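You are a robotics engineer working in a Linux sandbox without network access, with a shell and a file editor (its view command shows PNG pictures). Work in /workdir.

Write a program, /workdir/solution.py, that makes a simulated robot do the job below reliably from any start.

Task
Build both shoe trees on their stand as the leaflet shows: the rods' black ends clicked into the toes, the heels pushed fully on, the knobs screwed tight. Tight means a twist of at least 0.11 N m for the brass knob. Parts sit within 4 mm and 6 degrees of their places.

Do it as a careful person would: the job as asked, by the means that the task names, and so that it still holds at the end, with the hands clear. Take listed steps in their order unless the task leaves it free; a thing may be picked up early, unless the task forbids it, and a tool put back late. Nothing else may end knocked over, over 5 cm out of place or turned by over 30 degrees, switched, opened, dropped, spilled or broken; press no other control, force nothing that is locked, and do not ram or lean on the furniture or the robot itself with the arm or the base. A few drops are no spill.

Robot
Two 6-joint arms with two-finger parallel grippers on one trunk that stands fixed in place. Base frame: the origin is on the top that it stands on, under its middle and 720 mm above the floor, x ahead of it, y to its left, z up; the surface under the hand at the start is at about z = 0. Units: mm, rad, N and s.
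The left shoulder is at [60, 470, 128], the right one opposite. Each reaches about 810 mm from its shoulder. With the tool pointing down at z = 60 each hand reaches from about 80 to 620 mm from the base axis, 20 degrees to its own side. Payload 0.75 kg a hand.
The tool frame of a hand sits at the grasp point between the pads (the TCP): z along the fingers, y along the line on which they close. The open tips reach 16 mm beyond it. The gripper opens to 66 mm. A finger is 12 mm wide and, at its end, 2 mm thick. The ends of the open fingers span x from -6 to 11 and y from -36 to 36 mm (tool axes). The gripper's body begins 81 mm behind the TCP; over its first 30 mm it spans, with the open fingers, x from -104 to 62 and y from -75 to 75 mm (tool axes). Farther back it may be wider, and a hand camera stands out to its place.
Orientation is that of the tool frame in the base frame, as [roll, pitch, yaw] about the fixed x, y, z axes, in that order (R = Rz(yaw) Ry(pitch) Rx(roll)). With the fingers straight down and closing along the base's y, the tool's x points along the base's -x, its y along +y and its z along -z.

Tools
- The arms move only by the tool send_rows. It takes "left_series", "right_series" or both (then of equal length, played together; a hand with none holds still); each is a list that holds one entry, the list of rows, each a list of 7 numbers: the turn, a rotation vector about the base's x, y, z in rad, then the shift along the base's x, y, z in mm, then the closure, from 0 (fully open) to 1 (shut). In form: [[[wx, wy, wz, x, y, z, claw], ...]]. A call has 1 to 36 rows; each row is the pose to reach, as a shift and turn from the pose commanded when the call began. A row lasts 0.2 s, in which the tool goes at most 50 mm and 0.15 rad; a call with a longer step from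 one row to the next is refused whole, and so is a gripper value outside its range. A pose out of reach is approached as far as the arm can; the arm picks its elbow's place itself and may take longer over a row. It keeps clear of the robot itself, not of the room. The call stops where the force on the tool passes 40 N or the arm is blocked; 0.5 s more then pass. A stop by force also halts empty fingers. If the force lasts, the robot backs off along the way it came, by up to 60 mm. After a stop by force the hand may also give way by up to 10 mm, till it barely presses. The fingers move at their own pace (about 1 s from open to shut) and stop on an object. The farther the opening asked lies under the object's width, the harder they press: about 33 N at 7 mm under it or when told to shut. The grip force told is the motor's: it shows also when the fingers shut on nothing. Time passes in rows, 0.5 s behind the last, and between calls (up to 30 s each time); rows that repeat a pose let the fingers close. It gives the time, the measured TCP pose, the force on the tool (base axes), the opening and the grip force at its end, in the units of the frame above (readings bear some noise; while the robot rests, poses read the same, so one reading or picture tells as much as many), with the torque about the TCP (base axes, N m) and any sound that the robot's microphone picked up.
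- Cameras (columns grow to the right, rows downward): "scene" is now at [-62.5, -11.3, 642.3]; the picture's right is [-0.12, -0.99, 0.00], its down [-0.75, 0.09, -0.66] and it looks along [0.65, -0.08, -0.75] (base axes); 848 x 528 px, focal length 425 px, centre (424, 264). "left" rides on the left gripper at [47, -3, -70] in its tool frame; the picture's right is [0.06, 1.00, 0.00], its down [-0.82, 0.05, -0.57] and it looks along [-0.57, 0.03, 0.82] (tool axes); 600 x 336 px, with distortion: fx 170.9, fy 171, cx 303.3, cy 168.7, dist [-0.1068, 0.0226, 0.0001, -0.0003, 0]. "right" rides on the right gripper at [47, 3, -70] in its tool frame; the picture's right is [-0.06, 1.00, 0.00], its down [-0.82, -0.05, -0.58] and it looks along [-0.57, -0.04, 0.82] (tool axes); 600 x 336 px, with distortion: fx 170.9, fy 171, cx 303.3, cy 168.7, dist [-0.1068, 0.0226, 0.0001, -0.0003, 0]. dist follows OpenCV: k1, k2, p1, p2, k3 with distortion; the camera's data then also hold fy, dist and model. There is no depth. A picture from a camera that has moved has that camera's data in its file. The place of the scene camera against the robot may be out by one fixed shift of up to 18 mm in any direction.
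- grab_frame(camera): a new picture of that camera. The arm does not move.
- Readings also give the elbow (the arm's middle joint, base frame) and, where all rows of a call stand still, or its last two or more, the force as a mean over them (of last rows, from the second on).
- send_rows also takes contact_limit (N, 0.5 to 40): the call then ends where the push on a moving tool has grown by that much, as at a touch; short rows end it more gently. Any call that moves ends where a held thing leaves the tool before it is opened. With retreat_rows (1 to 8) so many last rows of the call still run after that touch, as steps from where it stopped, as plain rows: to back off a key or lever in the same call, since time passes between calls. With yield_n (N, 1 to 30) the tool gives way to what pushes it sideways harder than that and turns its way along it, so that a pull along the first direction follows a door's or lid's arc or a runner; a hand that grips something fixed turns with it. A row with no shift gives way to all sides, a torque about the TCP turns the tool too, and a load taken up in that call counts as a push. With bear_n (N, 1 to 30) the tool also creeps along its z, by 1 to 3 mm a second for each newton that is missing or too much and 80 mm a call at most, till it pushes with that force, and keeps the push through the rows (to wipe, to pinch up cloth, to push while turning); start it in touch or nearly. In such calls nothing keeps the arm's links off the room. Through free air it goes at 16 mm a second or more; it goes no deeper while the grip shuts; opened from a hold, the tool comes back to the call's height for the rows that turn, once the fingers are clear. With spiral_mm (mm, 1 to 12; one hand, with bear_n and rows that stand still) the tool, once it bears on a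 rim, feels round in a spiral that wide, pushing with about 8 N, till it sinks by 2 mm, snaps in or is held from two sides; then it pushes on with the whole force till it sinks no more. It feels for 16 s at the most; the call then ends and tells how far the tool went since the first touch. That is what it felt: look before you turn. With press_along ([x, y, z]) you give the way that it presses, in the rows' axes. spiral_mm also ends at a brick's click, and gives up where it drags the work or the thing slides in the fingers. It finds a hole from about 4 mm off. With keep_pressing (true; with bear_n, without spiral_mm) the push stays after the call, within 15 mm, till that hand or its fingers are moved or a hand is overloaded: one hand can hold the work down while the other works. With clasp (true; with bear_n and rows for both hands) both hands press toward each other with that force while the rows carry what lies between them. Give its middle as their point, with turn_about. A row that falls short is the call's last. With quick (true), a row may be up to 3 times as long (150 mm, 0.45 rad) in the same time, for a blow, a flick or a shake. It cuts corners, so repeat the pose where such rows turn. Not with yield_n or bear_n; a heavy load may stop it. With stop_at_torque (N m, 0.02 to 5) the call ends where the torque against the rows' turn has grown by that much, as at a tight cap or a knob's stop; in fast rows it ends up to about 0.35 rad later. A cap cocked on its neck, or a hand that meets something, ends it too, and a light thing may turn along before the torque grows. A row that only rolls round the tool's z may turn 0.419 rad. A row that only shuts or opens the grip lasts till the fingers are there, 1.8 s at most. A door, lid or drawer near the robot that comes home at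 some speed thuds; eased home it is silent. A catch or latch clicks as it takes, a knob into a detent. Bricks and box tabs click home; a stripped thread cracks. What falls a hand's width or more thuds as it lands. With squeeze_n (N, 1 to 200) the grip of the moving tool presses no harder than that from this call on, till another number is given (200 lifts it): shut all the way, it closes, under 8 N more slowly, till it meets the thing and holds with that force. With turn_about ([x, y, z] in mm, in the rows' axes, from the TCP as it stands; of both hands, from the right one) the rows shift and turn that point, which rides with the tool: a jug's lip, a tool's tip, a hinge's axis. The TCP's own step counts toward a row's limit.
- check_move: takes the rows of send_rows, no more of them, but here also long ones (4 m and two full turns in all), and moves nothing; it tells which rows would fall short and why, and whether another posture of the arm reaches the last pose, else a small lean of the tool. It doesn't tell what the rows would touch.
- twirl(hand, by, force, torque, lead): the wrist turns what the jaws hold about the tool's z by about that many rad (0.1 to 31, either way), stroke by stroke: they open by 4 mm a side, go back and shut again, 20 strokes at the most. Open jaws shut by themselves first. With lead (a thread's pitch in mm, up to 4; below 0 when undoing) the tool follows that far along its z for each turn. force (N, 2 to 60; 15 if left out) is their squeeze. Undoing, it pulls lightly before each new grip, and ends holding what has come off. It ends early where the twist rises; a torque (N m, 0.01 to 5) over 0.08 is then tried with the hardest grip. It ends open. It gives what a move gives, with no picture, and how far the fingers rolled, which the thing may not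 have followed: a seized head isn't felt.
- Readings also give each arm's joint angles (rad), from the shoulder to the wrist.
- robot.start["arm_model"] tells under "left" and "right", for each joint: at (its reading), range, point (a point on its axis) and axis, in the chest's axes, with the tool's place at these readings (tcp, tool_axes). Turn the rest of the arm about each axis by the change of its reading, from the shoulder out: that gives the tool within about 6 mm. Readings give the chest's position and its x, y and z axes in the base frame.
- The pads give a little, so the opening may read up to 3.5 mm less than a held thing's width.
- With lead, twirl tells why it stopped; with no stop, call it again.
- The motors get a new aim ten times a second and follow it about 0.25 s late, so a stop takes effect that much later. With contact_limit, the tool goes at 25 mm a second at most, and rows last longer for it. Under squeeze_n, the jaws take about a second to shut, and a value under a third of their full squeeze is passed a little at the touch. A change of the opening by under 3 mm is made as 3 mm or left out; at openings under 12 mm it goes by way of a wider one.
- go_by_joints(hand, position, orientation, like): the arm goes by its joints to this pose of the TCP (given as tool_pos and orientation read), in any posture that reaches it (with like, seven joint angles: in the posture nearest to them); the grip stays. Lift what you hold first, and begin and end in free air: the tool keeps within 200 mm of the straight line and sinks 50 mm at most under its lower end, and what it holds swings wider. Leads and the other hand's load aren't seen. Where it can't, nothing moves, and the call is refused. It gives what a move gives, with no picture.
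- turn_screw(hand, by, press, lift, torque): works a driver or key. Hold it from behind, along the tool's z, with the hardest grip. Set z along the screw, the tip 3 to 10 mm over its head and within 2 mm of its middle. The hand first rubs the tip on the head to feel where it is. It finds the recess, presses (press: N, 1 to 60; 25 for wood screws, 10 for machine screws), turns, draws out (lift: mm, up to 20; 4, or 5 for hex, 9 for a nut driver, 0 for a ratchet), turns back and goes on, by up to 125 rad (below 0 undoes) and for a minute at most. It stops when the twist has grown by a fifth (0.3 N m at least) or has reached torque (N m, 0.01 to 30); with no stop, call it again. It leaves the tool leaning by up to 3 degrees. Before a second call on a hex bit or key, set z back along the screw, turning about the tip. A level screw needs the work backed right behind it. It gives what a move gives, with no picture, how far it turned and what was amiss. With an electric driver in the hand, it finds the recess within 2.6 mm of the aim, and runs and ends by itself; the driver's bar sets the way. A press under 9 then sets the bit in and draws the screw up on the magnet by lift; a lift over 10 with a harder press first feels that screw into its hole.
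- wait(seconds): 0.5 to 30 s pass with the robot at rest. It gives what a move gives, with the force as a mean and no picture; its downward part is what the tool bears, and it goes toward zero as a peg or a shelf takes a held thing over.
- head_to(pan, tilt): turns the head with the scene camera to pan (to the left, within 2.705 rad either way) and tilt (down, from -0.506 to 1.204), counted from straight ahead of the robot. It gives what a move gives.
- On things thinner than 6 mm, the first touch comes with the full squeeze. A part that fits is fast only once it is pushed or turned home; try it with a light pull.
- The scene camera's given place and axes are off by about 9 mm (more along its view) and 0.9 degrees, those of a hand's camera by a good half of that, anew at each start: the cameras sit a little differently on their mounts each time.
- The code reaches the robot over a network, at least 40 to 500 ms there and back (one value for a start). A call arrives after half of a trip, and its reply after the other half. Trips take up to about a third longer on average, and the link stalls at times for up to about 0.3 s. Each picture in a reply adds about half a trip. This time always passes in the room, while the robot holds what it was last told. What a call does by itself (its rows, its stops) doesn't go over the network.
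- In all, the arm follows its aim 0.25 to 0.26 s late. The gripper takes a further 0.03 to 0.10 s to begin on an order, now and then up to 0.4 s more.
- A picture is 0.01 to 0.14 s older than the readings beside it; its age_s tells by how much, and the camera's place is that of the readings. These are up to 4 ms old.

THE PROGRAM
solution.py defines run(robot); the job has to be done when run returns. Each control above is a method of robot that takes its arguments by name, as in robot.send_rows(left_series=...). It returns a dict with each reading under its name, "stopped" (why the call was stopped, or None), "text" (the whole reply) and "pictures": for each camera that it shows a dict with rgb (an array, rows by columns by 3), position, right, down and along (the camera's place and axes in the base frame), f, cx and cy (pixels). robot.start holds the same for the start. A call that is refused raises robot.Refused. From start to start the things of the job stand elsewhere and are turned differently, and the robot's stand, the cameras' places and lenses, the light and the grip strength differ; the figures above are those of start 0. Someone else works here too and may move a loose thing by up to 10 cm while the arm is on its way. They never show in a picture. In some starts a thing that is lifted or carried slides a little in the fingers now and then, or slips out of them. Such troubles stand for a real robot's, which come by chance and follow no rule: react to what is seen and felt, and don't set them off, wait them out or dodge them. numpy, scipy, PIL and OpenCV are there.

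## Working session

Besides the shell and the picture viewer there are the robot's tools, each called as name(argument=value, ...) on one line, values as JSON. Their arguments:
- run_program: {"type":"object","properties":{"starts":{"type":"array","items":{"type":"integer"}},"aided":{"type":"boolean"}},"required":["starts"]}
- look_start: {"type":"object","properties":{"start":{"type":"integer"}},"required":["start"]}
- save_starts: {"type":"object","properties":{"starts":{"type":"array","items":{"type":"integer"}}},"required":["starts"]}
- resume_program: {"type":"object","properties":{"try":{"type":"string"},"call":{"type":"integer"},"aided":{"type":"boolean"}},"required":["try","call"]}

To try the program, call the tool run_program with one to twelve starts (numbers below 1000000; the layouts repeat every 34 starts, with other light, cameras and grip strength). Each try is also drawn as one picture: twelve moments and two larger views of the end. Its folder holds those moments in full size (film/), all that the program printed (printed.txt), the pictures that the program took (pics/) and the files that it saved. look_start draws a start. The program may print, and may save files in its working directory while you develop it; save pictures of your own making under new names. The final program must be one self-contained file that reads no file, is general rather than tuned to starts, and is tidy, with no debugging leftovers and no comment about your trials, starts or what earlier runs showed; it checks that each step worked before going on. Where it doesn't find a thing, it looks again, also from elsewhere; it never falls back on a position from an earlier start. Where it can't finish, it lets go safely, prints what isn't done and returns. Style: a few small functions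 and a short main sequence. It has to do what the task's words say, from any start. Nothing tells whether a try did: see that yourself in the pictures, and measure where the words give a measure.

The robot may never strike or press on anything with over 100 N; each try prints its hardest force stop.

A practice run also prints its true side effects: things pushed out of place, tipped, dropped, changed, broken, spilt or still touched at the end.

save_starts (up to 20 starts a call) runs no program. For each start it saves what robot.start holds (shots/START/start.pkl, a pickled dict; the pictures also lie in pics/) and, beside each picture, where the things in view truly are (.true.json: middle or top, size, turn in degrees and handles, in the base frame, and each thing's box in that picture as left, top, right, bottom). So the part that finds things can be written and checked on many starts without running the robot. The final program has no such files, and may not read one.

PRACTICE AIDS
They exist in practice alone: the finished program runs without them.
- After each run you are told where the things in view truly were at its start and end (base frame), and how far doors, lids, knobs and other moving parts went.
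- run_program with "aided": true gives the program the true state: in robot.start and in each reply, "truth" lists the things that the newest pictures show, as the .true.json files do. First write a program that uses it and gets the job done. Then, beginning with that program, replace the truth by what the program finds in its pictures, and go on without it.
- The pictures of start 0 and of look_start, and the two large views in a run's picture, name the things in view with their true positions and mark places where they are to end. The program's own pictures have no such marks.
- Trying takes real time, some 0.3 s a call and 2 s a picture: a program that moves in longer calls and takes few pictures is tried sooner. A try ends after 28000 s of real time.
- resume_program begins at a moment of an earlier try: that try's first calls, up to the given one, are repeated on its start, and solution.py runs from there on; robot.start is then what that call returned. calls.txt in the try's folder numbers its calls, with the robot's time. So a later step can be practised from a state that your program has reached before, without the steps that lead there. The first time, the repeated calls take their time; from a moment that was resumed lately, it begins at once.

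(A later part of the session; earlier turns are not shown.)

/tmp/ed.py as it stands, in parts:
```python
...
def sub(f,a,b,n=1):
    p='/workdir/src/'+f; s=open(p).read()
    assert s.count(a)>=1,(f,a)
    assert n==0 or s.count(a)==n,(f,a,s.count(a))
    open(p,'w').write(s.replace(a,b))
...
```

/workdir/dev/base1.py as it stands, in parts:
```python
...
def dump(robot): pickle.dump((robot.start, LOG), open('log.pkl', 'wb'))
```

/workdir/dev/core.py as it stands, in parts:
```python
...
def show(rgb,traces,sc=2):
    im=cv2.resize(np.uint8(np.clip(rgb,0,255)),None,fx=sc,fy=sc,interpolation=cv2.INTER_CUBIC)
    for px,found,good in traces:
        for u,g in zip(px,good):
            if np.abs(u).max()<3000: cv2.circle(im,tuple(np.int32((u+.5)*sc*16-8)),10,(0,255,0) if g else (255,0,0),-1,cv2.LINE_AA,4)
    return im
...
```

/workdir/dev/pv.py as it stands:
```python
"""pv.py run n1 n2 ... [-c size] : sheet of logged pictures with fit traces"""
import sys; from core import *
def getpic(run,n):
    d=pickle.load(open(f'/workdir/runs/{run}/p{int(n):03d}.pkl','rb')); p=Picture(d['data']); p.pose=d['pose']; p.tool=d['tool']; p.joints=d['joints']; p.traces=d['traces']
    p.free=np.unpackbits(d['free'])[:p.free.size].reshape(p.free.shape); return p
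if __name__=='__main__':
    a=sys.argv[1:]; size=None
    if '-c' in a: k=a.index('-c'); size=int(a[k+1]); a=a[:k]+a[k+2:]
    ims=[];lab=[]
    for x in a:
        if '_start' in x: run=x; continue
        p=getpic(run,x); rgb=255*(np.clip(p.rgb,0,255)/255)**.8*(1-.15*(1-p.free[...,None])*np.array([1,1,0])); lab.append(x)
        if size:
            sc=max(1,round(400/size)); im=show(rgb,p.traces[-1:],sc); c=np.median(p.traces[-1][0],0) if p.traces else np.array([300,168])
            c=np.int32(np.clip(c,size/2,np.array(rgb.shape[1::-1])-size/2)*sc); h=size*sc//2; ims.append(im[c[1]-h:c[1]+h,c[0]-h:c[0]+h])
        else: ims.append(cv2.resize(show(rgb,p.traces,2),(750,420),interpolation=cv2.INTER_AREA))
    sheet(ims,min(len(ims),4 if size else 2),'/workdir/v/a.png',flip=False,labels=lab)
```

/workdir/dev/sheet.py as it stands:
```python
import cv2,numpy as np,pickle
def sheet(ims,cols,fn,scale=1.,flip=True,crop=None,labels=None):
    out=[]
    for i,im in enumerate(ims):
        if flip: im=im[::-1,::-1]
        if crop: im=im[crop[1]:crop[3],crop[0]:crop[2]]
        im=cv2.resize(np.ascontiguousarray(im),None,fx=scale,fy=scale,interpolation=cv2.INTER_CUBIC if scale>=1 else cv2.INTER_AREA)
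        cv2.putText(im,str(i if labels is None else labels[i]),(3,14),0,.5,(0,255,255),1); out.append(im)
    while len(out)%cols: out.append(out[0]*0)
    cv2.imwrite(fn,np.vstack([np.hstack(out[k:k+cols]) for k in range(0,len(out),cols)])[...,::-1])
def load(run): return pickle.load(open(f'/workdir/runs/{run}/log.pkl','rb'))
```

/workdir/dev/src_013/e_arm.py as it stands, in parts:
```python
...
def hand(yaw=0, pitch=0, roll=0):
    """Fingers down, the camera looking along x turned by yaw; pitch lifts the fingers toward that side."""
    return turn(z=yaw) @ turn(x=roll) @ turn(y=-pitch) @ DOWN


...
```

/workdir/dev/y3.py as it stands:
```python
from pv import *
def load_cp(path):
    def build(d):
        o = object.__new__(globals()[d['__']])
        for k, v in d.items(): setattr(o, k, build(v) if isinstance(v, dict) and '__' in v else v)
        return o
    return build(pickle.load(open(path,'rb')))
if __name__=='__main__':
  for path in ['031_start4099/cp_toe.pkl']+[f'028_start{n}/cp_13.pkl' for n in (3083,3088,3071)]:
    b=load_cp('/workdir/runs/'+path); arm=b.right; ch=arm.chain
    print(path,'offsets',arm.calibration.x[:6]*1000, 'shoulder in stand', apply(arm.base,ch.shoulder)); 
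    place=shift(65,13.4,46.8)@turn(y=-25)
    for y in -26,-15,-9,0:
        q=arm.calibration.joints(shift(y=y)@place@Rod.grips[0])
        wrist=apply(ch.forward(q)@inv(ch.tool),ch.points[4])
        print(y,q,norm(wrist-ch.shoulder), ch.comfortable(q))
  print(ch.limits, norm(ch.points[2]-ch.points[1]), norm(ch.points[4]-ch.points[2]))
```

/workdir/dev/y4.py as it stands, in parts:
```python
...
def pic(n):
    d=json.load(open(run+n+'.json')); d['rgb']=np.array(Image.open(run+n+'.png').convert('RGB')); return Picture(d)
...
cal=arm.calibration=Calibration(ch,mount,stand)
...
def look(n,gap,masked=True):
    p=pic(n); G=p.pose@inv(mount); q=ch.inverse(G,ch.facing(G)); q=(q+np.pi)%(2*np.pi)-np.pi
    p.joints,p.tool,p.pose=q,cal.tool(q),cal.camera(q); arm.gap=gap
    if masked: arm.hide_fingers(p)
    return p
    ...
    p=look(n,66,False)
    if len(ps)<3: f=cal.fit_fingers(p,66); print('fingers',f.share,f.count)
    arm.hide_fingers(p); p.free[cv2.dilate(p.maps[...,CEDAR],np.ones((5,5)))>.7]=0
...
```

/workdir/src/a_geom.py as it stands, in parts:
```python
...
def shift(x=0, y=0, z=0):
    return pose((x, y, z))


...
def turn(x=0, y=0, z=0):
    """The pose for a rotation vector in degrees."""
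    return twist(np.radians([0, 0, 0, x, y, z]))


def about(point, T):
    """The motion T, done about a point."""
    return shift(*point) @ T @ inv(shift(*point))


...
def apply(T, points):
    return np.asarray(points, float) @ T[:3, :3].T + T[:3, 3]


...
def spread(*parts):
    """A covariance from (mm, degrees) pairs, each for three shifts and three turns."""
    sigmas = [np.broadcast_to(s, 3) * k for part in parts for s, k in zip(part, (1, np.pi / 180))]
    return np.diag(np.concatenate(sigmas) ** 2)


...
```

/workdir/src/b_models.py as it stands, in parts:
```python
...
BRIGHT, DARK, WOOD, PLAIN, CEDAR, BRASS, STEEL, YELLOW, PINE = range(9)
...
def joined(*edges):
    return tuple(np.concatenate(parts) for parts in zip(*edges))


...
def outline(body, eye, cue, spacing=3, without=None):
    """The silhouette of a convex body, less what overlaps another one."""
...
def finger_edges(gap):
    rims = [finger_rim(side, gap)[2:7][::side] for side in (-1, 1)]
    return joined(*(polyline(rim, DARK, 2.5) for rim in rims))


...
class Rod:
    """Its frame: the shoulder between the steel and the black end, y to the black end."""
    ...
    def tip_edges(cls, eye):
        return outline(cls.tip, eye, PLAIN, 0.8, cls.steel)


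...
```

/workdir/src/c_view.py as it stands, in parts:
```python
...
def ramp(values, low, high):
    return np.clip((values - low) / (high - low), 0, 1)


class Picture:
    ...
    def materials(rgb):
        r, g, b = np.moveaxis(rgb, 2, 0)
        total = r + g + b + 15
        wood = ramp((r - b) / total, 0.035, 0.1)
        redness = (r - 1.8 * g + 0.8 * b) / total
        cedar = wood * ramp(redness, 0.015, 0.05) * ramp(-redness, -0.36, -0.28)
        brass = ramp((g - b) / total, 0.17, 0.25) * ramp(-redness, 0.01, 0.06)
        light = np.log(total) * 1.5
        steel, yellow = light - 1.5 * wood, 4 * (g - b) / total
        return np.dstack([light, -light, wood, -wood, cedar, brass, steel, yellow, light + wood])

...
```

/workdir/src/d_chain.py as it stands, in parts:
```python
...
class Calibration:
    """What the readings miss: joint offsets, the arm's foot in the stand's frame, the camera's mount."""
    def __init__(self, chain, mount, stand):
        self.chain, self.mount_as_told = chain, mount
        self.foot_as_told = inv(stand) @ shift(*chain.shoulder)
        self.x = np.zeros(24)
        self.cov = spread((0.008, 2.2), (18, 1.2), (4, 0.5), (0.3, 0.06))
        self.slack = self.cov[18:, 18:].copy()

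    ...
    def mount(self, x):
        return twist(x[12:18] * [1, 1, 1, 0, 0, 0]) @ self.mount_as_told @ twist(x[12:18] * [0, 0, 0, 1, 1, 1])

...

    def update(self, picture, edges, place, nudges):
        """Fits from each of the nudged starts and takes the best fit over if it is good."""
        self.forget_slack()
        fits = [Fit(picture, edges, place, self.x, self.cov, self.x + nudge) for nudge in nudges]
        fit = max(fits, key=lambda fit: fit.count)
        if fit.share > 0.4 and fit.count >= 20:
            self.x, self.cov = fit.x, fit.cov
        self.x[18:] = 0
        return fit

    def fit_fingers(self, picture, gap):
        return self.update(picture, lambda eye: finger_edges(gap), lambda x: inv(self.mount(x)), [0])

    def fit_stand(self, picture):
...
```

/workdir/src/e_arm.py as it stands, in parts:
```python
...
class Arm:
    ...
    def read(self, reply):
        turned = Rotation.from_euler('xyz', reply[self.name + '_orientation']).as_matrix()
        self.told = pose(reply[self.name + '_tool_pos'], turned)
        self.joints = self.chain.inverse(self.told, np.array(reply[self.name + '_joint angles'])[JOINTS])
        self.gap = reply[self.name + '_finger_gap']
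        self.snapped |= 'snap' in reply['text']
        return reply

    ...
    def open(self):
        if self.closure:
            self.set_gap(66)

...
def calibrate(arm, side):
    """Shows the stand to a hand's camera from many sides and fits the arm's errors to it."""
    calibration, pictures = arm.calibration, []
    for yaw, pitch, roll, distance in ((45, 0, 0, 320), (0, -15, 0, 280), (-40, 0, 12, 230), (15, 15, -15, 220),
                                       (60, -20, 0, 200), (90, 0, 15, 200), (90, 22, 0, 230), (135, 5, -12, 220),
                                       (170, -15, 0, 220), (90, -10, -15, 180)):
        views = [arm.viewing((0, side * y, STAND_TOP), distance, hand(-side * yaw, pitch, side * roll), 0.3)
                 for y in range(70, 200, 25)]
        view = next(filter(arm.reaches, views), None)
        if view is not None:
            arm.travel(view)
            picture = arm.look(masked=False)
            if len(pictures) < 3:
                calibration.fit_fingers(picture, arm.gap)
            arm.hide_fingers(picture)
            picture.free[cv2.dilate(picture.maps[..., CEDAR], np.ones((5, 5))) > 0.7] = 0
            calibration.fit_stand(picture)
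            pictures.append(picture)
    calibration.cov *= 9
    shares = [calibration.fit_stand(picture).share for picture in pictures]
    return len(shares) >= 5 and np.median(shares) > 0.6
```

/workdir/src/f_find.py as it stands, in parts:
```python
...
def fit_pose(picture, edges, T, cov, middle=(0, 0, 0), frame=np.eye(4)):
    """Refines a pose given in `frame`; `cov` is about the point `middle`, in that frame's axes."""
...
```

```bash
cd /workdir/dev; echo 'def note(*a): pass' >> core.py; python y4.py | tail -12; grep -h fit_fingers ../runs/031_start4099/log.txt | cut -c1-80; cd ..; for f in runs/02[68]_start*/log.txt; do echo -n "${f:14:4}: "; grep fit_fingers $f | sed 's/.*Fit(\([0-9.]*\) n.*/\1/' | tr '\n' ' '; echo -n '| '; done; cat > dev/y5.py <<'E'
src=open('y4.py').read().split("ps=[]")[0]; exec(src)
ims=[]
for n in '055_right','059_right','063_right':
    p=look(n,66,False); f=cal.fit_fingers(p,66); print(f.share,f.x[12:18]*[1,1,1,57,57,57]); ims.append(show(255*(np.clip(p.rgb,0,255)/255)**.6,[f.trace],2)[200:,200:1000])
sheet(ims,2,'/workdir/v/a.png',flip=False)
E
cd dev; python y5.py | tail -3
```

```text
234_right tool [  88.  -251.6  121. ] stand 0.92 67 [-1.4  2.4 -0. ] 0.0 toe 0.0 0 [50.  13.  26.6] -0.0
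   rod [array([  75. , -201.2,   22.9])]
241_right tool [  74.1 -264.2   85. ] stand 0.59 141 [ 0.2 -0.9  0.1] -0.1 toe 0.96 74 [49.1 16.8 26.9] -0.4
   rod []
244_right tool [  74.4 -256.    55.1] stand 0.64 149 [ 0.1 -1.7  0.1] -0.2 toe 0.86 68 [49.4 16.7 27. ] 0.1
   rod []
251_right tool [  57.6 -105.5   74.1] stand 0.53 51 [-0.8 -2.6 -0.1] -1.3 toe 0.77 40 [47.2 10.6 26. ] -0.6
256_right tool [ 59.2 -93.   56.3] stand 0.63 43 [-2.8 -6.9 -0.1] -0.7 toe 0.75 39 [46.6  8.8 25.6] -0.7
266_right tool [ 59.5 -92.4  55.2] stand 0.59 40 [-3.  -6.4 -0.1] -0.6 toe 0.8 37 [48.4 10.3 25.3] -0.6
277_right tool [ 58.7 -91.5  54.9] stand 0.57 45 [-4.4 -7.1 -0.1] -0.0 toe 0.75 40 [47.5  8.8 25.9] -0.4
288_right tool [ 60.2 -91.4  56.1] stand 0.57 43 [-3.2 -6.1 -0.1] -0.4 toe 0.87 45 [47.9  9.2 26. ] -0.3
298_right tool [ 58.3 -90.5  54.6] stand 0.64 51 [-3.7 -6.1 -0.1] -0.2 toe 0.87 46 [47.8  9.7 25.9] -0.3
12 18s  fit_fingers  pic3 66.00 -> Fit(0.95 n76  )
15 26s  fit_fingers  pic4 66.00 -> Fit(0.96 n77  )
18 32s  fit_fingers  pic5 66.00 -> Fit(0.82 n66  )
43 96s  fit_fingers  pic13 66.00 -> Fit(0.36 n29  )
46 104s  fit_fingers  pic14 66.00 -> Fit(0.55 n44  )
49 110s  fit_fingers  pic15 66.00 -> Fit(0.44 n35  )
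1033: 0.96 0.96 0.93 0.86 0.95 0.91 | 1034: 0.95 0.96 0.99 0.86 0.95 0.93 | 1035: 0.97 0.99 0.90 0.95 0.94 0.90 | 1037: 0.99 0.99 0.96 0.91 0.99 0.93 | 1040: 0.94 0.99 0.90 0.93 0.89 0.90 | 1041: 1.00 0.97 0.93 0.86 0.88 0.93 | 1042: 0.99 0.97 0.95 0.97 0.88 0.93 | 1044: 0.95 0.91 0.96 0.97 0.94 0.89 | 1046: 1.00 0.96 0.82 0.95 0.95 0.97 | 1049: 0.97 1.00 0.88 0.90 0.93 0.97 | 1050: 0.99 0.91 0.91 0.94 0.96 0.90 | 1051: 0.97 0.97 0.88 0.95 0.88 0.90 | 3060: 1.00 0.99 0.90 0.89 0.89 0.94 | 3062: 0.99 0.99 0.90 0.91 0.90 0.90 | 3068: 1.00 1.00 0.91 0.94 0.85 0.91 | 3071: 0.99 0.97 0.95 0.93 0.89 0.91 | 3076: 1.00 0.97 0.95 0.60 0.68 0.70 | 3080: 0.97 0.99 0.91 0.93 0.99 0.96 | 3083: 0.99 0.97 0.85 0.91 0.93 0.95 | 3084: 0.97 0.97 0.89 1.00 0.91 0.93 | 3088: 0.99 0.96 0.91 0.97 0.99 0.95 | 3092: 0.99 0.97 0.86 0.96 0.88 0.95 | 3093: 1.00 0.97 0.93 0.95 0.89 0.95 | 3118: 0.94 1.00 0.90 0.93 0.96 0.88 | 0.425 [ -1.8   -4.49 -15.42  -0.3   -0.23   0.96]
0.4625 [ -1.99  -4.47 -15.65  -0.17  -0.24   1.01]
0.3375 [ -2.08  -4.44 -15.73  -0.1   -0.25   1.05]
```

View /workdir/v/a.png

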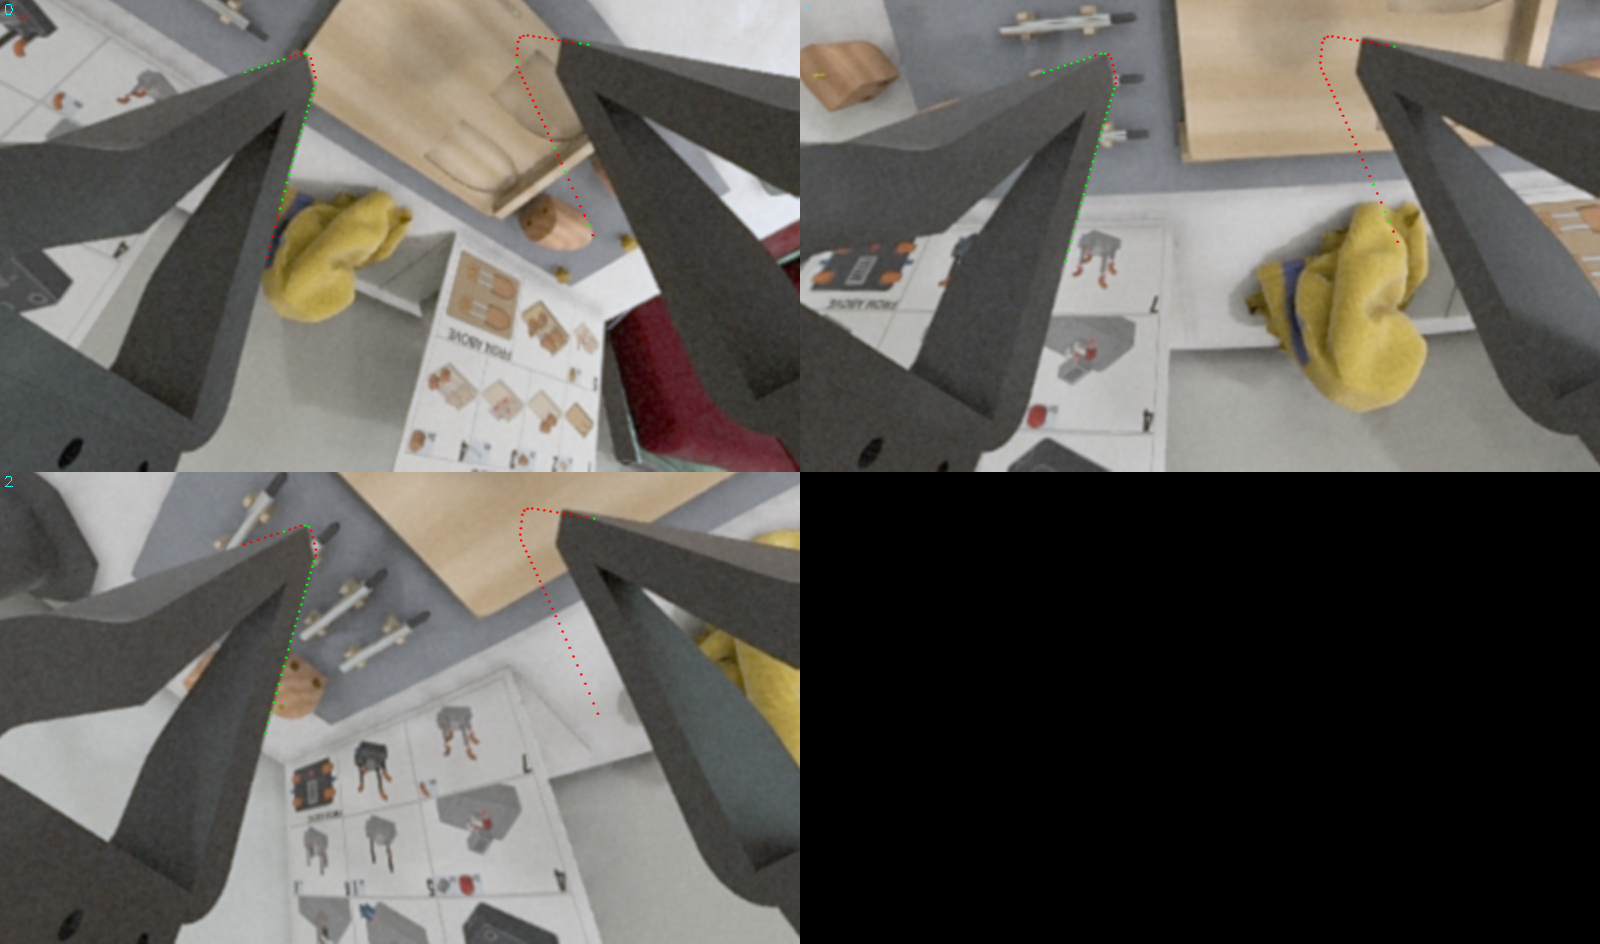

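```bash
cd /workdir; cp -r src dev/src_030; python - <<'E'
exec(open('/tmp/ed.py').read())
sub('d_chain.py','''    def update(self, picture, edges, place, nudges):
        """Fits from each of the nudged starts and takes the best fit over if it is good."""''','''    def update(self, picture, edges, place, nudges, good=0.4):
        """Fits from each of the nudged starts and takes the best fit over if it is good."""''')
sub('d_chain.py','if fit.share > 0.4 and fit.count >= 20:','if fit.share > good and fit.count >= 20:')
sub('d_chain.py','''        return self.update(picture, lambda eye: finger_edges(gap), lambda x: inv(self.mount(x)), [0])
''','''        """Finds how the camera sits on the hand. Tells whether both fingers were seen."""
        unsure = np.sqrt(np.diag(self.cov)[12:15]).max() > 3
        nudges = [nudge @ np.eye(24)[12:15] for nudge in product((0, -7, 7) if unsure else (0,), repeat=3)]
        return self.update(picture, lambda eye: finger_edges(gap), lambda x: inv(self.mount(x)), nudges, 0.7).share > 0.7
''')
sub('e_arm.py','''    calibration, pictures = arm.calibration, []
''','''    calibration, pictures, fingers_seen = arm.calibration, [], 0
''')
sub('e_arm.py','''            if len(pictures) < 3:
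                calibration.fit_fingers(picture, arm.gap)
''','''            if fingers_seen < 3:
                fingers_seen += calibration.fit_fingers(picture, arm.gap)
''')
sub('e_arm.py','return len(shares) >= 5 and np.median(shares) > 0.6','return fingers_seen > 0 and len(shares) >= 5 and np.median(shares) > 0.6')
E
cat > dev/y6.py <<'E'
from y3 import *
import time,re
rng=np.random.default_rng(0)
runs=['031_start4099']+[f.split('/')[-1] for f in sorted(glob.glob('/workdir/runs/02[68]_start*'))]
for run in runs:
    b=load_cp(sorted(glob.glob(f'/workdir/runs/{run}/cp_*.pkl'))[0]); ns=[int(m) for m in re.findall(r'fit_fingers +pic(\d+)',open(f'/workdir/runs/{run}/log.txt').read())]
    out=[]
    for arm,n3 in (b.left,ns[:3]),(b.right,ns[3:6]):
        ps=[getpic(run,n) for n in n3]
        for p in ps: p.free[:]=1
        res=[]
        for k in range(2):
            extra=rng.normal(0,5,3)*k; old=arm.calibration
            cal=Calibration(arm.chain,shift(*extra)@old.mount_as_told,np.eye(4)); t=time.time()
            ok=[int(cal.fit_fingers(p,66)) for p in ps]; res.append(cal.x[12:15]+extra); out.append(''.join(map(str,ok)))
        out.append('%s d%.1f was%.1f'%(res[0].round(0),norm(res[0]-res[1]),norm(res[0]-old.x[12:15])))
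    print(run[9:],*out,'%.1fs'%(time.time()-t))
E
cd dev; python y6.py; sed -i "s/f=cal.fit_fingers(p,66); print('fingers',f.share,f.count)/print(cal.fit_fingers(p,66))/" y4.py; python y4.py | tail -17
```

```text
4099 111 111 [-10.   2.   9.] d0.0 was0.5 111 111 [-7. -9.  1.] d0.0 was1.4 2.8s
1033 111 111 [-4. -1. -4.] d0.0 was0.6 111 111 [3. 1. 1.] d0.0 was0.1 2.8s
1034 111 111 [-7. -3.  7.] d0.0 was0.4 111 111 [-4.  3. 14.] d0.0 was0.2 2.9s
1035 111 111 [-2.  0.  3.] d0.1 was0.3 111 111 [-1.  0.  5.] d0.0 was0.1 2.6s
1037 111 111 [ 5. -0. -9.] d0.0 was0.8 111 111 [ 2. -2.  2.] d0.0 was0.1 2.6s
1040 111 111 [16. -4. -7.] d0.0 was0.7 111 111 [-2.  0.  4.] d0.0 was0.1 2.6s
1041 111 111 [-9.  4.  2.] d0.0 was0.6 111 111 [-4. -2.  5.] d0.1 was0.3 2.7s
1042 111 111 [ 4. -0. -9.] d0.1 was0.5 111 111 [  4.  -3. -11.] d0.0 was0.2 2.6s
1044 111 111 [ 1.  6. -8.] d0.0 was1.0 111 111 [-6.  6. -3.] d0.0 was0.3 2.0s
1046 111 111 [ 2. -9. -4.] d0.0 was0.3 111 111 [-1. -1. -9.] d0.1 was0.1 2.5s
1049 111 111 [-1.  4. -4.] d0.1 was0.6 111 111 [-2. -2.  2.] d0.0 was0.2 2.5s
1050 111 111 [-3.  1.  3.] d0.0 was0.4 111 111 [ 5. -4. -4.] d0.0 was0.3 2.3s
1051 111 111 [ 4. -2.  3.] d0.0 was0.5 111 111 [-1.  3.  3.] d0.1 was0.2 2.5s
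3060 111 111 [ 0. -3.  3.] d0.1 was0.3 111 111 [2. 0. 2.] d0.0 was0.2 2.6s
3062 111 111 [-5. -2.  8.] d0.0 was0.3 111 111 [ 1. -0. -0.] d0.0 was0.3 2.4s
3068 111 111 [-5. -2.  9.] d0.0 was0.3 111 111 [ 2. -1. -4.] d0.1 was0.2 2.6s
3071 111 111 [-3. -4. -1.] d0.0 was0.3 111 111 [  2.   0. -13.] d0.1 was0.4 2.4s
3076 111 111 [-4. -4. -4.] d0.0 was0.4 111 111 [-10.  -1.  -2.] d0.0 was2.7 2.6s
3080 111 111 [-0.  2.  4.] d0.0 was0.6 111 111 [2. 5. 7.] d0.0 was0.2 2.9s
3083 111 111 [-1. -4. -0.] d0.0 was0.3 111 111 [-6. -1.  2.] d0.1 was0.3 2.5s
3084 111 111 [-1.  3.  1.] d0.0 was0.6 111 111 [ 1. -1. -2.] d0.0 was0.3 2.5s
3088 111 111 [1. 8. 1.] d0.0 was0.8 111 111 [-3.  4.  2.] d0.0 was0.1 2.6s
3092 111 111 [-7. -2.  7.] d0.0 was0.3 111 111 [-4.  3.  0.] d0.0 was0.3 2.4s
3093 111 111 [ 2. -2. -1.] d0.0 was0.5 111 111 [-1.  3.  3.] d0.0 was0.3 2.8s
3118 111 111 [ 2. -6. -6.] d0.0 was0.5 111 111 [-1. -1.  4.] d0.0 was0.1 2.6s
030 x [-0.86  6.1  -1.74 11.29 21.96  2.03] [-19.47  -7.84   0.79   0.29  -0.13  -0.63] [-6.6  -8.8   1.25 -0.78  0.03  0.84]
192_right tool [  -9.9 -105.1  180.4] stand 0.91 323 [ 0.3 -0.1 -0.1] -0.0 toe 0.91 81 [50.6 15.1 26.6] 0.6
204_right tool [ 42.  -22.9  77.5] stand 0.82 181 [ 0.3 -1.2 -0. ] 0.0 toe 0.87 85 [50.8 13.5 26.5] 0.5
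216_right tool [ -10.6 -105.5  179.3] stand 0.89 318 [ 0.2 -0.3  0. ] 0.0 toe 0.9 80 [50.2 14.  26.6] 0.6
228_right tool [ 42.9 -22.9  80.7] stand 0.81 180 [ 0.1 -1.4  0.1] 0.0 toe 0.85 84 [50.3 13.4 26.5] 0.1
234_right tool [  85.3 -252.9  127. ] stand 0.92 79 [-1.4 -0.4  0.1] 0.1 toe 0.0 0 [50.  13.  26.6] -0.0
   rod [array([  75. , -204.3,   22.9])]
241_right tool [  71.4 -265.9   90.8] stand 0.83 209 [-0.4  0.2  0.2] 0.1 toe 0.96 74 [49.1 14.9 26.7] -0.1
   rod []
244_right tool [  71.9 -257.9   61. ] stand 0.76 185 [-0.4 -0.1  0.2] 0.1 toe 0.86 68 [49.1 15.3 26.7] 0.4
   rod []
251_right tool [  55.5 -107.4   79.7] stand 0.56 54 [ 2.1 -1.2  0. ] -1.3 toe 0.65 28 [48.9 13.3 26.5] 0.1
256_right tool [ 57.3 -95.   62.1] stand 0.61 44 [ 0.1 -1.2  0. ] -0.2 toe 0.92 37 [48.9 13.9 26.3] -0.4
266_right tool [ 57.6 -94.4  61. ] stand 0.6 43 [-0.3 -1.   0.1] -0.0 toe 1.0 38 [50.4 14.  26.3] -0.5
277_right tool [ 56.8 -93.4  60.6] stand 0.55 43 [-3.5 -2.5  0. ] 1.5 toe 0.95 39 [50.2 15.1 26.3] -0.5
288_right tool [ 58.2 -93.4  61.8] stand 0.63 46 [ 0.8 -0.1  0. ] -0.6 toe 0.91 39 [50.6 15.9 26.3] -0.8
298_right tool [ 56.5 -92.4  60.2] stand 0.62 45 [-0.4 -1.7  0. ] -0.1 toe 0.83 34 [50.3 14.1 26.4] 0.1
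```

```bash
cd /workdir/dev; cat > y7.py <<'E'
from pv import *
import os
runs=['031_start4099']+[f.split('/')[-1] for f in sorted(glob.glob('/workdir/runs/02[68]_start*'))]
items=[]
for run in runs:
    for f in sorted(glob.glob(f'/workdir/runs/{run}/p0[3-9]*.pkl')):
        d=pickle.load(open(f,'rb')); T=d['tool']
        if d['cam']=='right' and T is not None and -120<T[1,3]<-80 and T[2,3]<92 and abs(T[2,1])>.3 and abs(T[0,3])<90: items.append((run,int(f[-7:-4])))
print(len(items))
def tip(p,cue):
    p.maps[...,PLAIN]=cue; nominal=inv(Rod.grips[0]); pinch=apply(inv(nominal),(3,0,8))*(0,1,0)
    fits=[fit_pose(p,Rod.tip_edges,nominal@about(pinch,turn(x=a)),spread((0.3,(0.1,2,0.7))),pinch,p.tool) for a in range(-12,13,3)]
    f=max(fits,key=lambda f:f.count); return f,apply(inv(nominal)@f.pose,(0,20,0))-(0,20,0)
rows=[]
for run,n in items[:5]+items[5::2]:
    p=getpic(run,n); r,g,b=np.moveaxis(cv2.GaussianBlur(p.rgb,(0,0),.7),2,0); c=(r-b)/(r+g+b+15)
    res=[tip(p,cue) for cue in (-ramp(c,.035,.1),-6*c,-ramp(c,.05,.2)*1.5)]
    rows.append((run,n,[(f.share,f.count,*t,f.trace if hasattr(f,'trace') else None) for f,t in res]))
pickle.dump(rows,open('/tmp/w/tips.pkl','wb'))
A=np.array([[x[:5] for x in r[2]] for r in rows]); print('share',A[:,:,0].mean(0),'min',A[:,:,0].min(0),'<.7',(A[:,:,0]<.7).sum(0))
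for k in 1,2:
    d=A[:,k,2:]-A[:,0,2:]; print(k,'median diff',np.median(d,0),'mad',np.median(abs(d),0))
for r,a in zip(rows,A):
    if np.ptp(a[:,4])>1.2 or np.ptp(a[:,2])>.8: print(r[0],r[1],*[x[[0,1,2,4]].round(1) for x in a])
E
time python y7.py
```

```text
213
share [0.81 0.82 0.8 ] min [0.54 0.58 0.54] <.7 [13 12 16]
1 median diff [0.01 0.   0.  ] mad [0.1  0.03 0.08]
2 median diff [-0.03  0.    0.01] mad [0.1  0.03 0.08]
031_start4099 43 [  0.8  20.    0.7 -10.9] [ 0.8 22.  -0.4 -0. ] [ 0.8 23.  -0.4 -0. ]
031_start4099 45 [ 0.9 26.  -1.4 -2.2] [ 0.8 25.  -1.2  2.3] [ 0.9 27.  -1.3  2.4]
031_start4099 46 [ 0.9 28.  -1.   3.6] [ 0.9 25.  -1.1 -6.7] [ 0.9 28.  -1.1  3.8]
026_start1033 55 [ 0.8 19.   1.9 -0.3] [  0.8  17.    0.5 -11.9] [ 0.6 15.   0.4  1.1]
026_start1033 64 [ 0.8 17.   1.8 -7.7] [ 1.  25.  -0.7  0.3] [ 0.9 23.  -0.5  0.4]
026_start1033 72 [ 0.5 14.   0.3  1.1] [ 0.6 19.   1.  17.7] [ 0.5 14.   0.3  1.2]
026_start1035 56 [ 0.8 20.   0.5 -0.2] [ 0.9 23.   0.6 -0.1] [ 0.7 18.  -0.8 -0.4]
026_start1035 73 [ 0.8 21.  -0.8  0.2] [ 0.8 19.   1.  -0.8] [ 0.8 20.  -0.8  0.1]
026_start1035 75 [ 0.8 22.  -1.3  2.4] [ 0.7 17.  -2.5 -7.1] [ 0.7 20.  -1.4  2.3]
026_start1041 56 [ 0.7 19.   0.4  1.5] [ 1.  27.   0.9  1.2] [ 0.8 22.  -0.   1.4]
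026_start1042 73 [ 0.8 22.   0.7  0.9] [ 0.9 22.  -2.6 -9.8] [ 0.7 21.  -0.3  0.8]
026_start1049 49 [ 0.7 17.   0.9 -1.5] [ 0.7 20.   0.4  5.5] [ 0.7 19.   0.5 -1.1]
026_start1051 73 [ 0.7 20.  -0.2  1.1] [ 0.9 25.   0.7  1.1] [ 0.8 22.  -0.   1.2]
028_start3060 56 [ 0.8 20.  -0.8  0.3] [ 0.8 21.   0.9 -0.2] [ 0.7 19.  -0.3  0.3]
028_start3068 78 [ 0.7 21.  -0.3  1.3] [ 0.7 20.  -1.5  4.3] [ 0.8 23.  -1.1  4.5]
028_start3076 56 [ 0.7 20.   0.4  1.3] [ 0.8 23.   0.7  0.9] [ 0.7 20.  -0.1  1.4]
028_start3083 55 [ 0.7 19.   0.6 -0.8] [ 0.9 25.   1.2 -1.4] [ 0.7 19.  -0.5 -0.6]
028_start3083 74 [ 0.8 22.  -0.8 -3.5] [ 0.8 22.   0.8  1.9] [ 0.8 21.  -0.7 -3.8]
028_start3083 76 [ 0.8 24.  -0.8  5.6] [ 0.8 24.   0.5  5.7] [ 0.7 21.  -1.1  4.2]
028_start3084 56 [ 0.8 21.  -0.1  1.5] [ 0.8 23.   1.3  1.5] [ 0.8 21.  -0.1  1.5]
028_start3088 48 [  0.7  15.    2.7 -13.6] [ 0.7 18.   3.2 -7.9] [ 0.7 17.   3.3 -7. ]
028_start3088 50 [  0.8  18.    3.8 -12.6] [ 0.6 20.  -0.2  8.2] [ 0.6 17.   0.6  2.9]
028_start3088 54 [ 0.8 21.   1.8 -4.2] [ 0.8 26.  -0.1  9.1] [ 0.8 24.   0.6  5.4]
028_start3088 73 [ 0.7 19.   0.5  4. ] [ 0.7 21.   1.3  2.6] [ 0.8 23.   0.7  4. ]
028_start3092 53 [ 0.8 18.   2.8 -9.6] [ 0.7 20.  -0.2 -0.1] [ 0.6 16.   0.2 -0. ]
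028_start3092 70 [ 1.  18.  -0.7 -4.1] [ 0.8 18.   1.5 -9.8] [ 1.  18.  -0.7 -4.1]
real	2m14.785s
user	2m6.486s
sys	0m2.484s
```

```bash
cd /workdir/dev; cat > y8.py <<'E'
from pv import *
rows=pickle.load(open('/tmp/w/tips.pkl','rb')); A=np.array([[x[:5] for x in r[2]] for r in rows])
items=[r[:2] for r,a in zip(rows,A) if np.ptp(a[:,4])>1.2 or np.ptp(a[:,2])>1.1]
def edges(eye):
    steel=outline(Rod.steel,eye,BRIGHT,.6); keep=(steel[0][:,1]>-.05)&(np.abs(steel[0][:,0])<3.6)
    return joined([v[keep] for v in steel],outline(Rod.tip,eye,PLAIN,.8,Rod.steel))
def tip(p,cue):
    p.maps[...,PLAIN]=cue; nominal=inv(Rod.grips[0]); pinch=apply(inv(nominal),(3,0,8))*(0,1,0)
    fits=[fit_pose(p,edges,nominal@about(pinch,turn(x=a)),spread((0.3,(0.1,2,0.7))),pinch,p.tool) for a in range(-12,13,3)]
    f=max(fits,key=lambda f:f.count); return f,apply(inv(nominal)@f.pose,(0,20,0))-(0,20,0)
ims=[]
for run,n in items:
    p=getpic(run,n); r,g,b=np.moveaxis(cv2.GaussianBlur(p.rgb,(0,0),.7),2,0); c=(r-b)/(r+g+b+15)
    res=[tip(p,cue) for cue in (-ramp(c,.035,.1),-ramp(c,.04,.18)*1.5)]
    print(len(ims),run,n,*[np.r_[f.share,f.count,t[0],t[2]].round(1) for f,t in res])
    rgb=255*(np.clip(p.rgb,0,255)/255)**.7; c=np.int32(np.median(res[1][0].trace[0],0))*5
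    ims.append(np.hstack([show(rgb,tr,5)[c[1]-110:c[1]+110,c[0]-55:c[0]+55] for tr in ([],[res[1][0].trace])]))
sheet(ims,7,'/workdir/v/a.png',flip=False)
E
time python y8.py
```

```text
0 031_start4099 43 [  0.7  24.    0.5 -10.4] [ 0.8 32.  -0.6  0.4]
1 031_start4099 45 [ 0.7 29.  -1.2  2.7] [ 1.  38.  -1.3  2.7]
2 031_start4099 46 [ 0.9 37.  -1.   3.9] [ 1.  38.  -1.1  4. ]
3 026_start1033 55 [ 0.8 27.  -0.1  1.1] [ 0.7 24.   0.   1.1]
4 026_start1033 64 [ 0.7 24.  -0.3  0.6] [ 0.8 27.  -0.8  0.6]
5 026_start1033 72 [ 0.7 27.  -0.8  1.5] [ 0.7 25.  -0.2  1.3]
6 026_start1035 56 [ 0.8 27.   0.6 -0.1] [ 0.7 24.  -0.1 -0.1]
7 026_start1035 73 [ 0.8 30.  -0.8  0.2] [ 0.8 29.  -0.8  0.2]
8 026_start1035 75 [ 0.7 27.  -1.4  2.6] [ 0.7 26.  -1.5  2.4]
9 026_start1042 73 [ 0.6 25.  -0.4  0.8] [ 0.7 26.  -0.4  0.9]
10 026_start1049 49 [ 0.7 24.   0.4 -1.2] [ 0.7 27.   0.4 -1. ]
11 028_start3060 56 [ 0.8 29.  -1.   0.4] [ 0.8 28.  -0.7  0.4]
12 028_start3068 78 [ 0.8 30.  -0.3  1.6] [ 0.7 29.  -0.2  1.5]
13 028_start3083 55 [ 0.7 27.  -0.6 -0.5] [ 0.8 28.  -0.6 -0.6]
14 028_start3083 74 [ 0.7 25.  -0.8 -3.8] [ 0.7 26.  -0.8 -3.7]
15 028_start3083 76 [ 0.8 32.  -0.8  5.8] [ 0.8 31.  -0.8  5.8]
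16 028_start3084 56 [ 0.7 28.  -0.1  2. ] [ 0.8 28.  -0.1  1.9]
17 028_start3088 48 [  0.7  21.    4.3 -10.6] [ 0.7 26.   0.8  1.8]
18 028_start3088 50 [  0.6  20.    3.7 -12.6] [ 0.6 22.   0.5  3.3]
19 028_start3088 54 [ 0.8 32.   0.6  5.9] [ 0.8 34.   0.6  5.8]
20 028_start3088 73 [ 0.6 24.   0.5  4.3] [ 0.7 27.   0.7  4.2]
21 028_start3092 53 [ 0.7 25.   0.5  0. ] [ 0.7 25.   0.3  0.1]
22 028_start3092 70 [ 0.8 22.  -0.6 -4.1] [ 0.8 22.  -0.6 -4. ]
real	0m24.896s
user	0m24.336s
sys	0m0.594s
```

View /workdir/v/a.png

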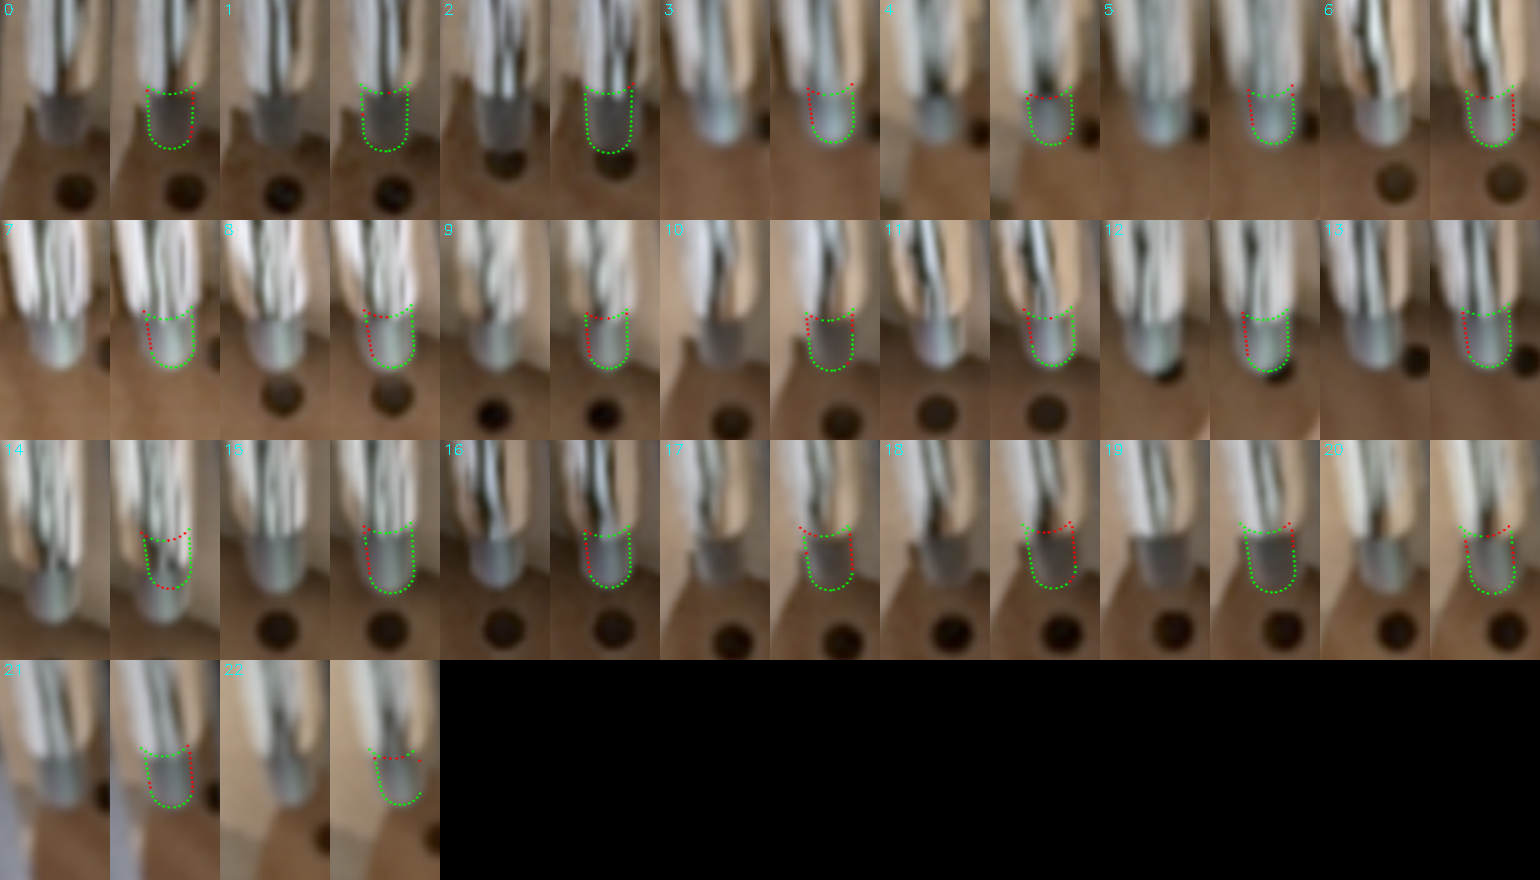

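```bash
cd /workdir; python - <<'E'
exec(open('/tmp/ed.py').read())
sub('b_models.py','''        return outline(cls.tip, eye, PLAIN, 0.8, cls.steel)
''','''        steel = outline(cls.steel, eye, BRIGHT, 0.6)
        shoulder = (steel[0][:, 1] > -0.05) & (np.abs(steel[0][:, 0]) < 3.6)
        return joined([part[shoulder] for part in steel], outline(cls.tip, eye, PLAIN, 0.8, cls.steel))
''')
sub('c_view.py','''        steel, yellow = light - 1.5 * wood, 4 * (g - b) / total
        return np.dstack([light, -light, wood, -wood, cedar,''','''        plain, steel, yellow = -1.5 * ramp((r - b) / total, 0.04, 0.18), light - 1.5 * wood, 4 * (g - b) / total
        return np.dstack([light, -light, wood, plain, cedar,''')
sub('d_chain.py','spread((0.008, 2.2), (18, 1.2), (4, 0.5), (0.3, 0.06))','spread((0.008, 2.2), (18, 1.2), (5, 0.5), (0.3, 0.06))')
E
for f in runs/02[68]_start*/log.txt; do echo -n "${f:14:4}: "; grep -E '> fit_rod|before [0-9]|snap' $f | sed 's/.*> fit_rod.*/|/; s/.*before \([0-9]*\) \[\([^]]*\)\].*/\1/; s/.*snap.*/S/' | tr '\n' ' '; echo; done; grep -E 'before [0-9]|ROD|TRUTH rod' runs/028_start3071/log.txt | head -40 | cut -c1-200
```

```text
1033: | 8 12 S | 8 12 15 S | 8 12 S | 8 12 S 
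1034: | 8 12 15 S | 8 12 15 18 S | 8 12 S | 8 12 S 
1035: | 8 12 S | 8 12 15 S | 8 12 S | 8 12 15 S 
1037: | 8 12 15 S | 8 12 S | 8 12 15 S | 8 12 S 
1040: | 8 12 15 S | 8 12 15 18 S | 8 12 15 S | 8 12 15 S 
1041: | 8 12 S | 8 12 15 18 S | 8 12 S | 8 12 15 S 
1042: | 8 12 15 S | 8 12 S | 8 12 S | 8 12 15 18 21 S 
1044: | 8 12 S | 8 12 15 18 S | 8 12 S | | | | | | | 
1046: | 8 12 15 S | 8 12 15 18 S | 8 12 15 S | 8 12 15 18 21 S 
1049: | 8 12 S | 8 12 15 S | 8 12 S | 8 12 15 S 
1050: | 8 12 15 S | 8 12 15 18 S | 8 12 S | 8 12 15 S 
1051: | 8 12 S | 8 12 15 18 S | 8 12 15 S | 8 12 15 18 21 S 
3060: | 8 12 S | 8 12 S | 8 12 15 S | 8 12 15 S 
3062: | 8 12 15 S | 8 12 15 18 S | 8 12 15 18 21 S | 8 12 15 S 
3068: | 8 12 15 S | 8 12 15 18 S | 8 12 15 S | 8 12 S 
3071: | | 8 12 15 18 21 24 26 | 8 12 15 18 21 24 26 | 8 12 15 18 21 24 26 | 8 12 15 18 21 24 26 | 8 12 15 18 21 24 26 S | 8 12 15 S | 8 12 S | 8 12 S 
3076: | 8 12 15 S | 8 12 15 S | 8 12 S | 8 12 S 
3080: | 8 12 S | 8 12 S | 8 12 15 S | 8 12 15 18 S 
3083: | 8 12 15 S | 8 12 15 18 S | 8 12 S | 8 12 15 S 
3084: | 8 12 15 S | 8 12 15 S | 8 12 S | 8 12 15 S 
3088: | 8 12 S | 8 12 15 18 S | 8 12 S | 8 12 15 S 
3092: | 8 12 S | 8 12 15 18 21 24 S | 8 12 15 S | 8 12 S 
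3093: | 8 12 15 S | 8 12 15 18 S | 8 12 S | 8 12 15 S 
3118: | 8 12 15 S | | 8 12 15 S | 8 12 S | 8 12 15 S 
176 397s  ROD Fit(0.05 n4 <63.8 14.0 46.8 | h-0.2 z(-25.0 -0.3 +)> [-1.3  0.  -0.2  0.4  0.  -0.3]) Fit(0.05 n4 <63.7 14.0 46.8 | h1.3 z(-24.9 -4.0 +)> [-1.3 -0.  -0.1 -0.2 -0.   1.1])
218 486s  ROD Fit(0.75 n66 <64.4 13.8 46.3 | h0.7 z(-25.0 -4.6 +)> [ 0.1 -0.  -0.6  4.7  0.   0.1]) Fit(0.73 n66 <64.4 13.8 46.5 | h0.9 z(-25.0 -5.9 +)> [ 0.1 -0.  -0.4  2.  -0.   0.3])
243 557s  ROD Fit(0.69 n61 <63.6 14.8 46.8 | h1.3 z(-25.0 -4.5 +)> [-0.1 -0.  -0.1  4.3  0.   0.8]) Fit(0.75 n68 <63.7 14.7 46.7 | h0.6 z(-25.0 -6.5 +)> [-0.  -0.  -0.1  2.9  0.   0.1])
250 576s  before 8 [ 4.1 -3.5  0.3] [-12.10 -18.80 6.10]
251 577s  before 12 [ 5.7 -2.8  0.5] [-7.90 -17.50 5.30]
252 579s  before 15 [ 6.5 -2.4  0.9] [-10.90 -24.70 0.70]
253 581s  before 18 [ 7.4 -1.9  1.2] [-7.00 -24.60 4.60]
254 583s  before 21 [ 8.3 -1.2  1.2] [-9.60 -30.00 4.10]
256 587s  before 24 [ 9.1 -0.3  1.5] [-3.40 -3.90 -0.50]
258 591s  before 26 [11.8  1.5  0.5] [-0.70 -0.90 0.10]
284 665s  ROD Fit(0.74 n67 <64.3 14.9 46.7 | h0.7 z(-25.1 -6.0 +)> [-0.   0.  -0.2  6.3  0.   0. ]) Fit(0.71 n65 <64.3 14.9 46.8 | h1.0 z(-25.0 -7.4 +)> [-0.   0.  -0.1  3.8  0.   0.3])
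291 683s  before 8 [ 4.6 -4.8  0.4] [-12.30 -21.60 5.40]
292 685s  before 12 [ 5.6 -4.7  0.6] [-9.00 -21.80 2.70]
293 687s  before 15 [ 6.7 -4.   0.5] [-11.20 -23.80 0.30]
294 689s  before 18 [ 8.2 -3.2  0.7] [-11.20 -29.50 2.70]
295 691s  before 21 [ 1.8 16.6  8. ] [-5.90 -10.50 2.90]
296 693s  before 24 [-7.6 40.2 17.3] [-5.60 -6.50 2.30]
297 695s  before 26 [-20.2  67.1  28.4] [-7.70 -13.00 1.60]
322 772s  ROD Fit(0.73 n66 <64.5 14.5 46.7 | h0.1 z(-25.1 -5.9 +)> [ 0.3  0.  -0.2  6.5  0.  -0.6]) Fit(0.73 n68 <64.2 14.5 46.8 | h0.6 z(-25.0 -7.7 +)> [ 0.   0.  -0.2  4.2  0.  -0.1])
329 790s  before 8 [ 4.2 -4.7  0.2] [-13.00 -22.30 7.90]
330 792s  before 12 [ 4.7 -4.   0.5] [-6.10 -14.90 3.20]
331 794s  before 15 [ 6.5 -3.1  0.9] [-3.60 -18.10 2.90]
332 796s  before 18 [ 7.9 -2.6  0.7] [-7.50 -24.80 5.40]
333 798s  before 21 [ 9.8 -1.5  0.7] [-14.30 -32.60 3.10]
334 800s  before 24 [ 0.5 23.2 10.7] [-7.40 -9.30 1.40]
335 802s  before 26 [-11.5  52.5  22.5] [-7.90 -12.20 1.50]
360 879s  ROD Fit(0.77 n69 <64.7 14.9 46.7 | h0.9 z(-25.0 -6.0 +)> [ 0.2  0.  -0.2  6.2  0.  -0.1]) Fit(0.77 n69 <64.7 14.9 46.8 | h1.2 z(-25.0 -7.2 +)> [ 0.1  0.  -0.1  3.4  0.   0.2])
367 897s  before 8 [ 3.8 -5.   0.4] [-12.90 -23.30 6.80]
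368 899s  before 12 [ 4.9 -4.3  0.5] [-7.80 -17.80 5.00]
369 901s  before 15 [ 6.4 -3.2  0.5] [-5.60 -21.10 4.30]
370 903s  before 18 [ 8.1 -2.3  1.1] [-4.90 -22.80 5.20]
371 905s  before 21 [ 0.  19.1  9.7] [-5.20 -5.60 2.70]
372 907s  before 24 [-11.4  46.   19.3] [-8.30 -10.30 2.00]
373 909s  before 26 [-26.4  72.9  31. ] [-6.60 -13.00 2.50]
398 987s  ROD Fit(0.71 n65 <65.2 15.1 46.7 | h1.3 z(-25.0 -6.8 +)> [-0.   0.  -0.3  7.   0.   0.2]) Fit(0.75 n68 <65.3 15.1 46.8 | h1.4 z(-25.0 -7.7 +)> [ 0.1  0.  -0.2  3.9  0.   0.3])
405 1005s  before 8 [ 4.1 -4.9  0.1] [-10.20 -20.30 6.10]
406 1007s  before 12 [ 4.9 -4.4  0.4] [-10.70 -18.60 4.60]
407 1009s  before 15 [ 6.3 -3.9  0.2] [-11.30 -27.20 2.60]
408 1011s  before 18 [ 7.2 -3.6  0.5] [-11.50 -26.10 4.40]
409 1012s  before 21 [ 8.2 -2.8  1.1] [-13.30 -33.50 1.70]
```

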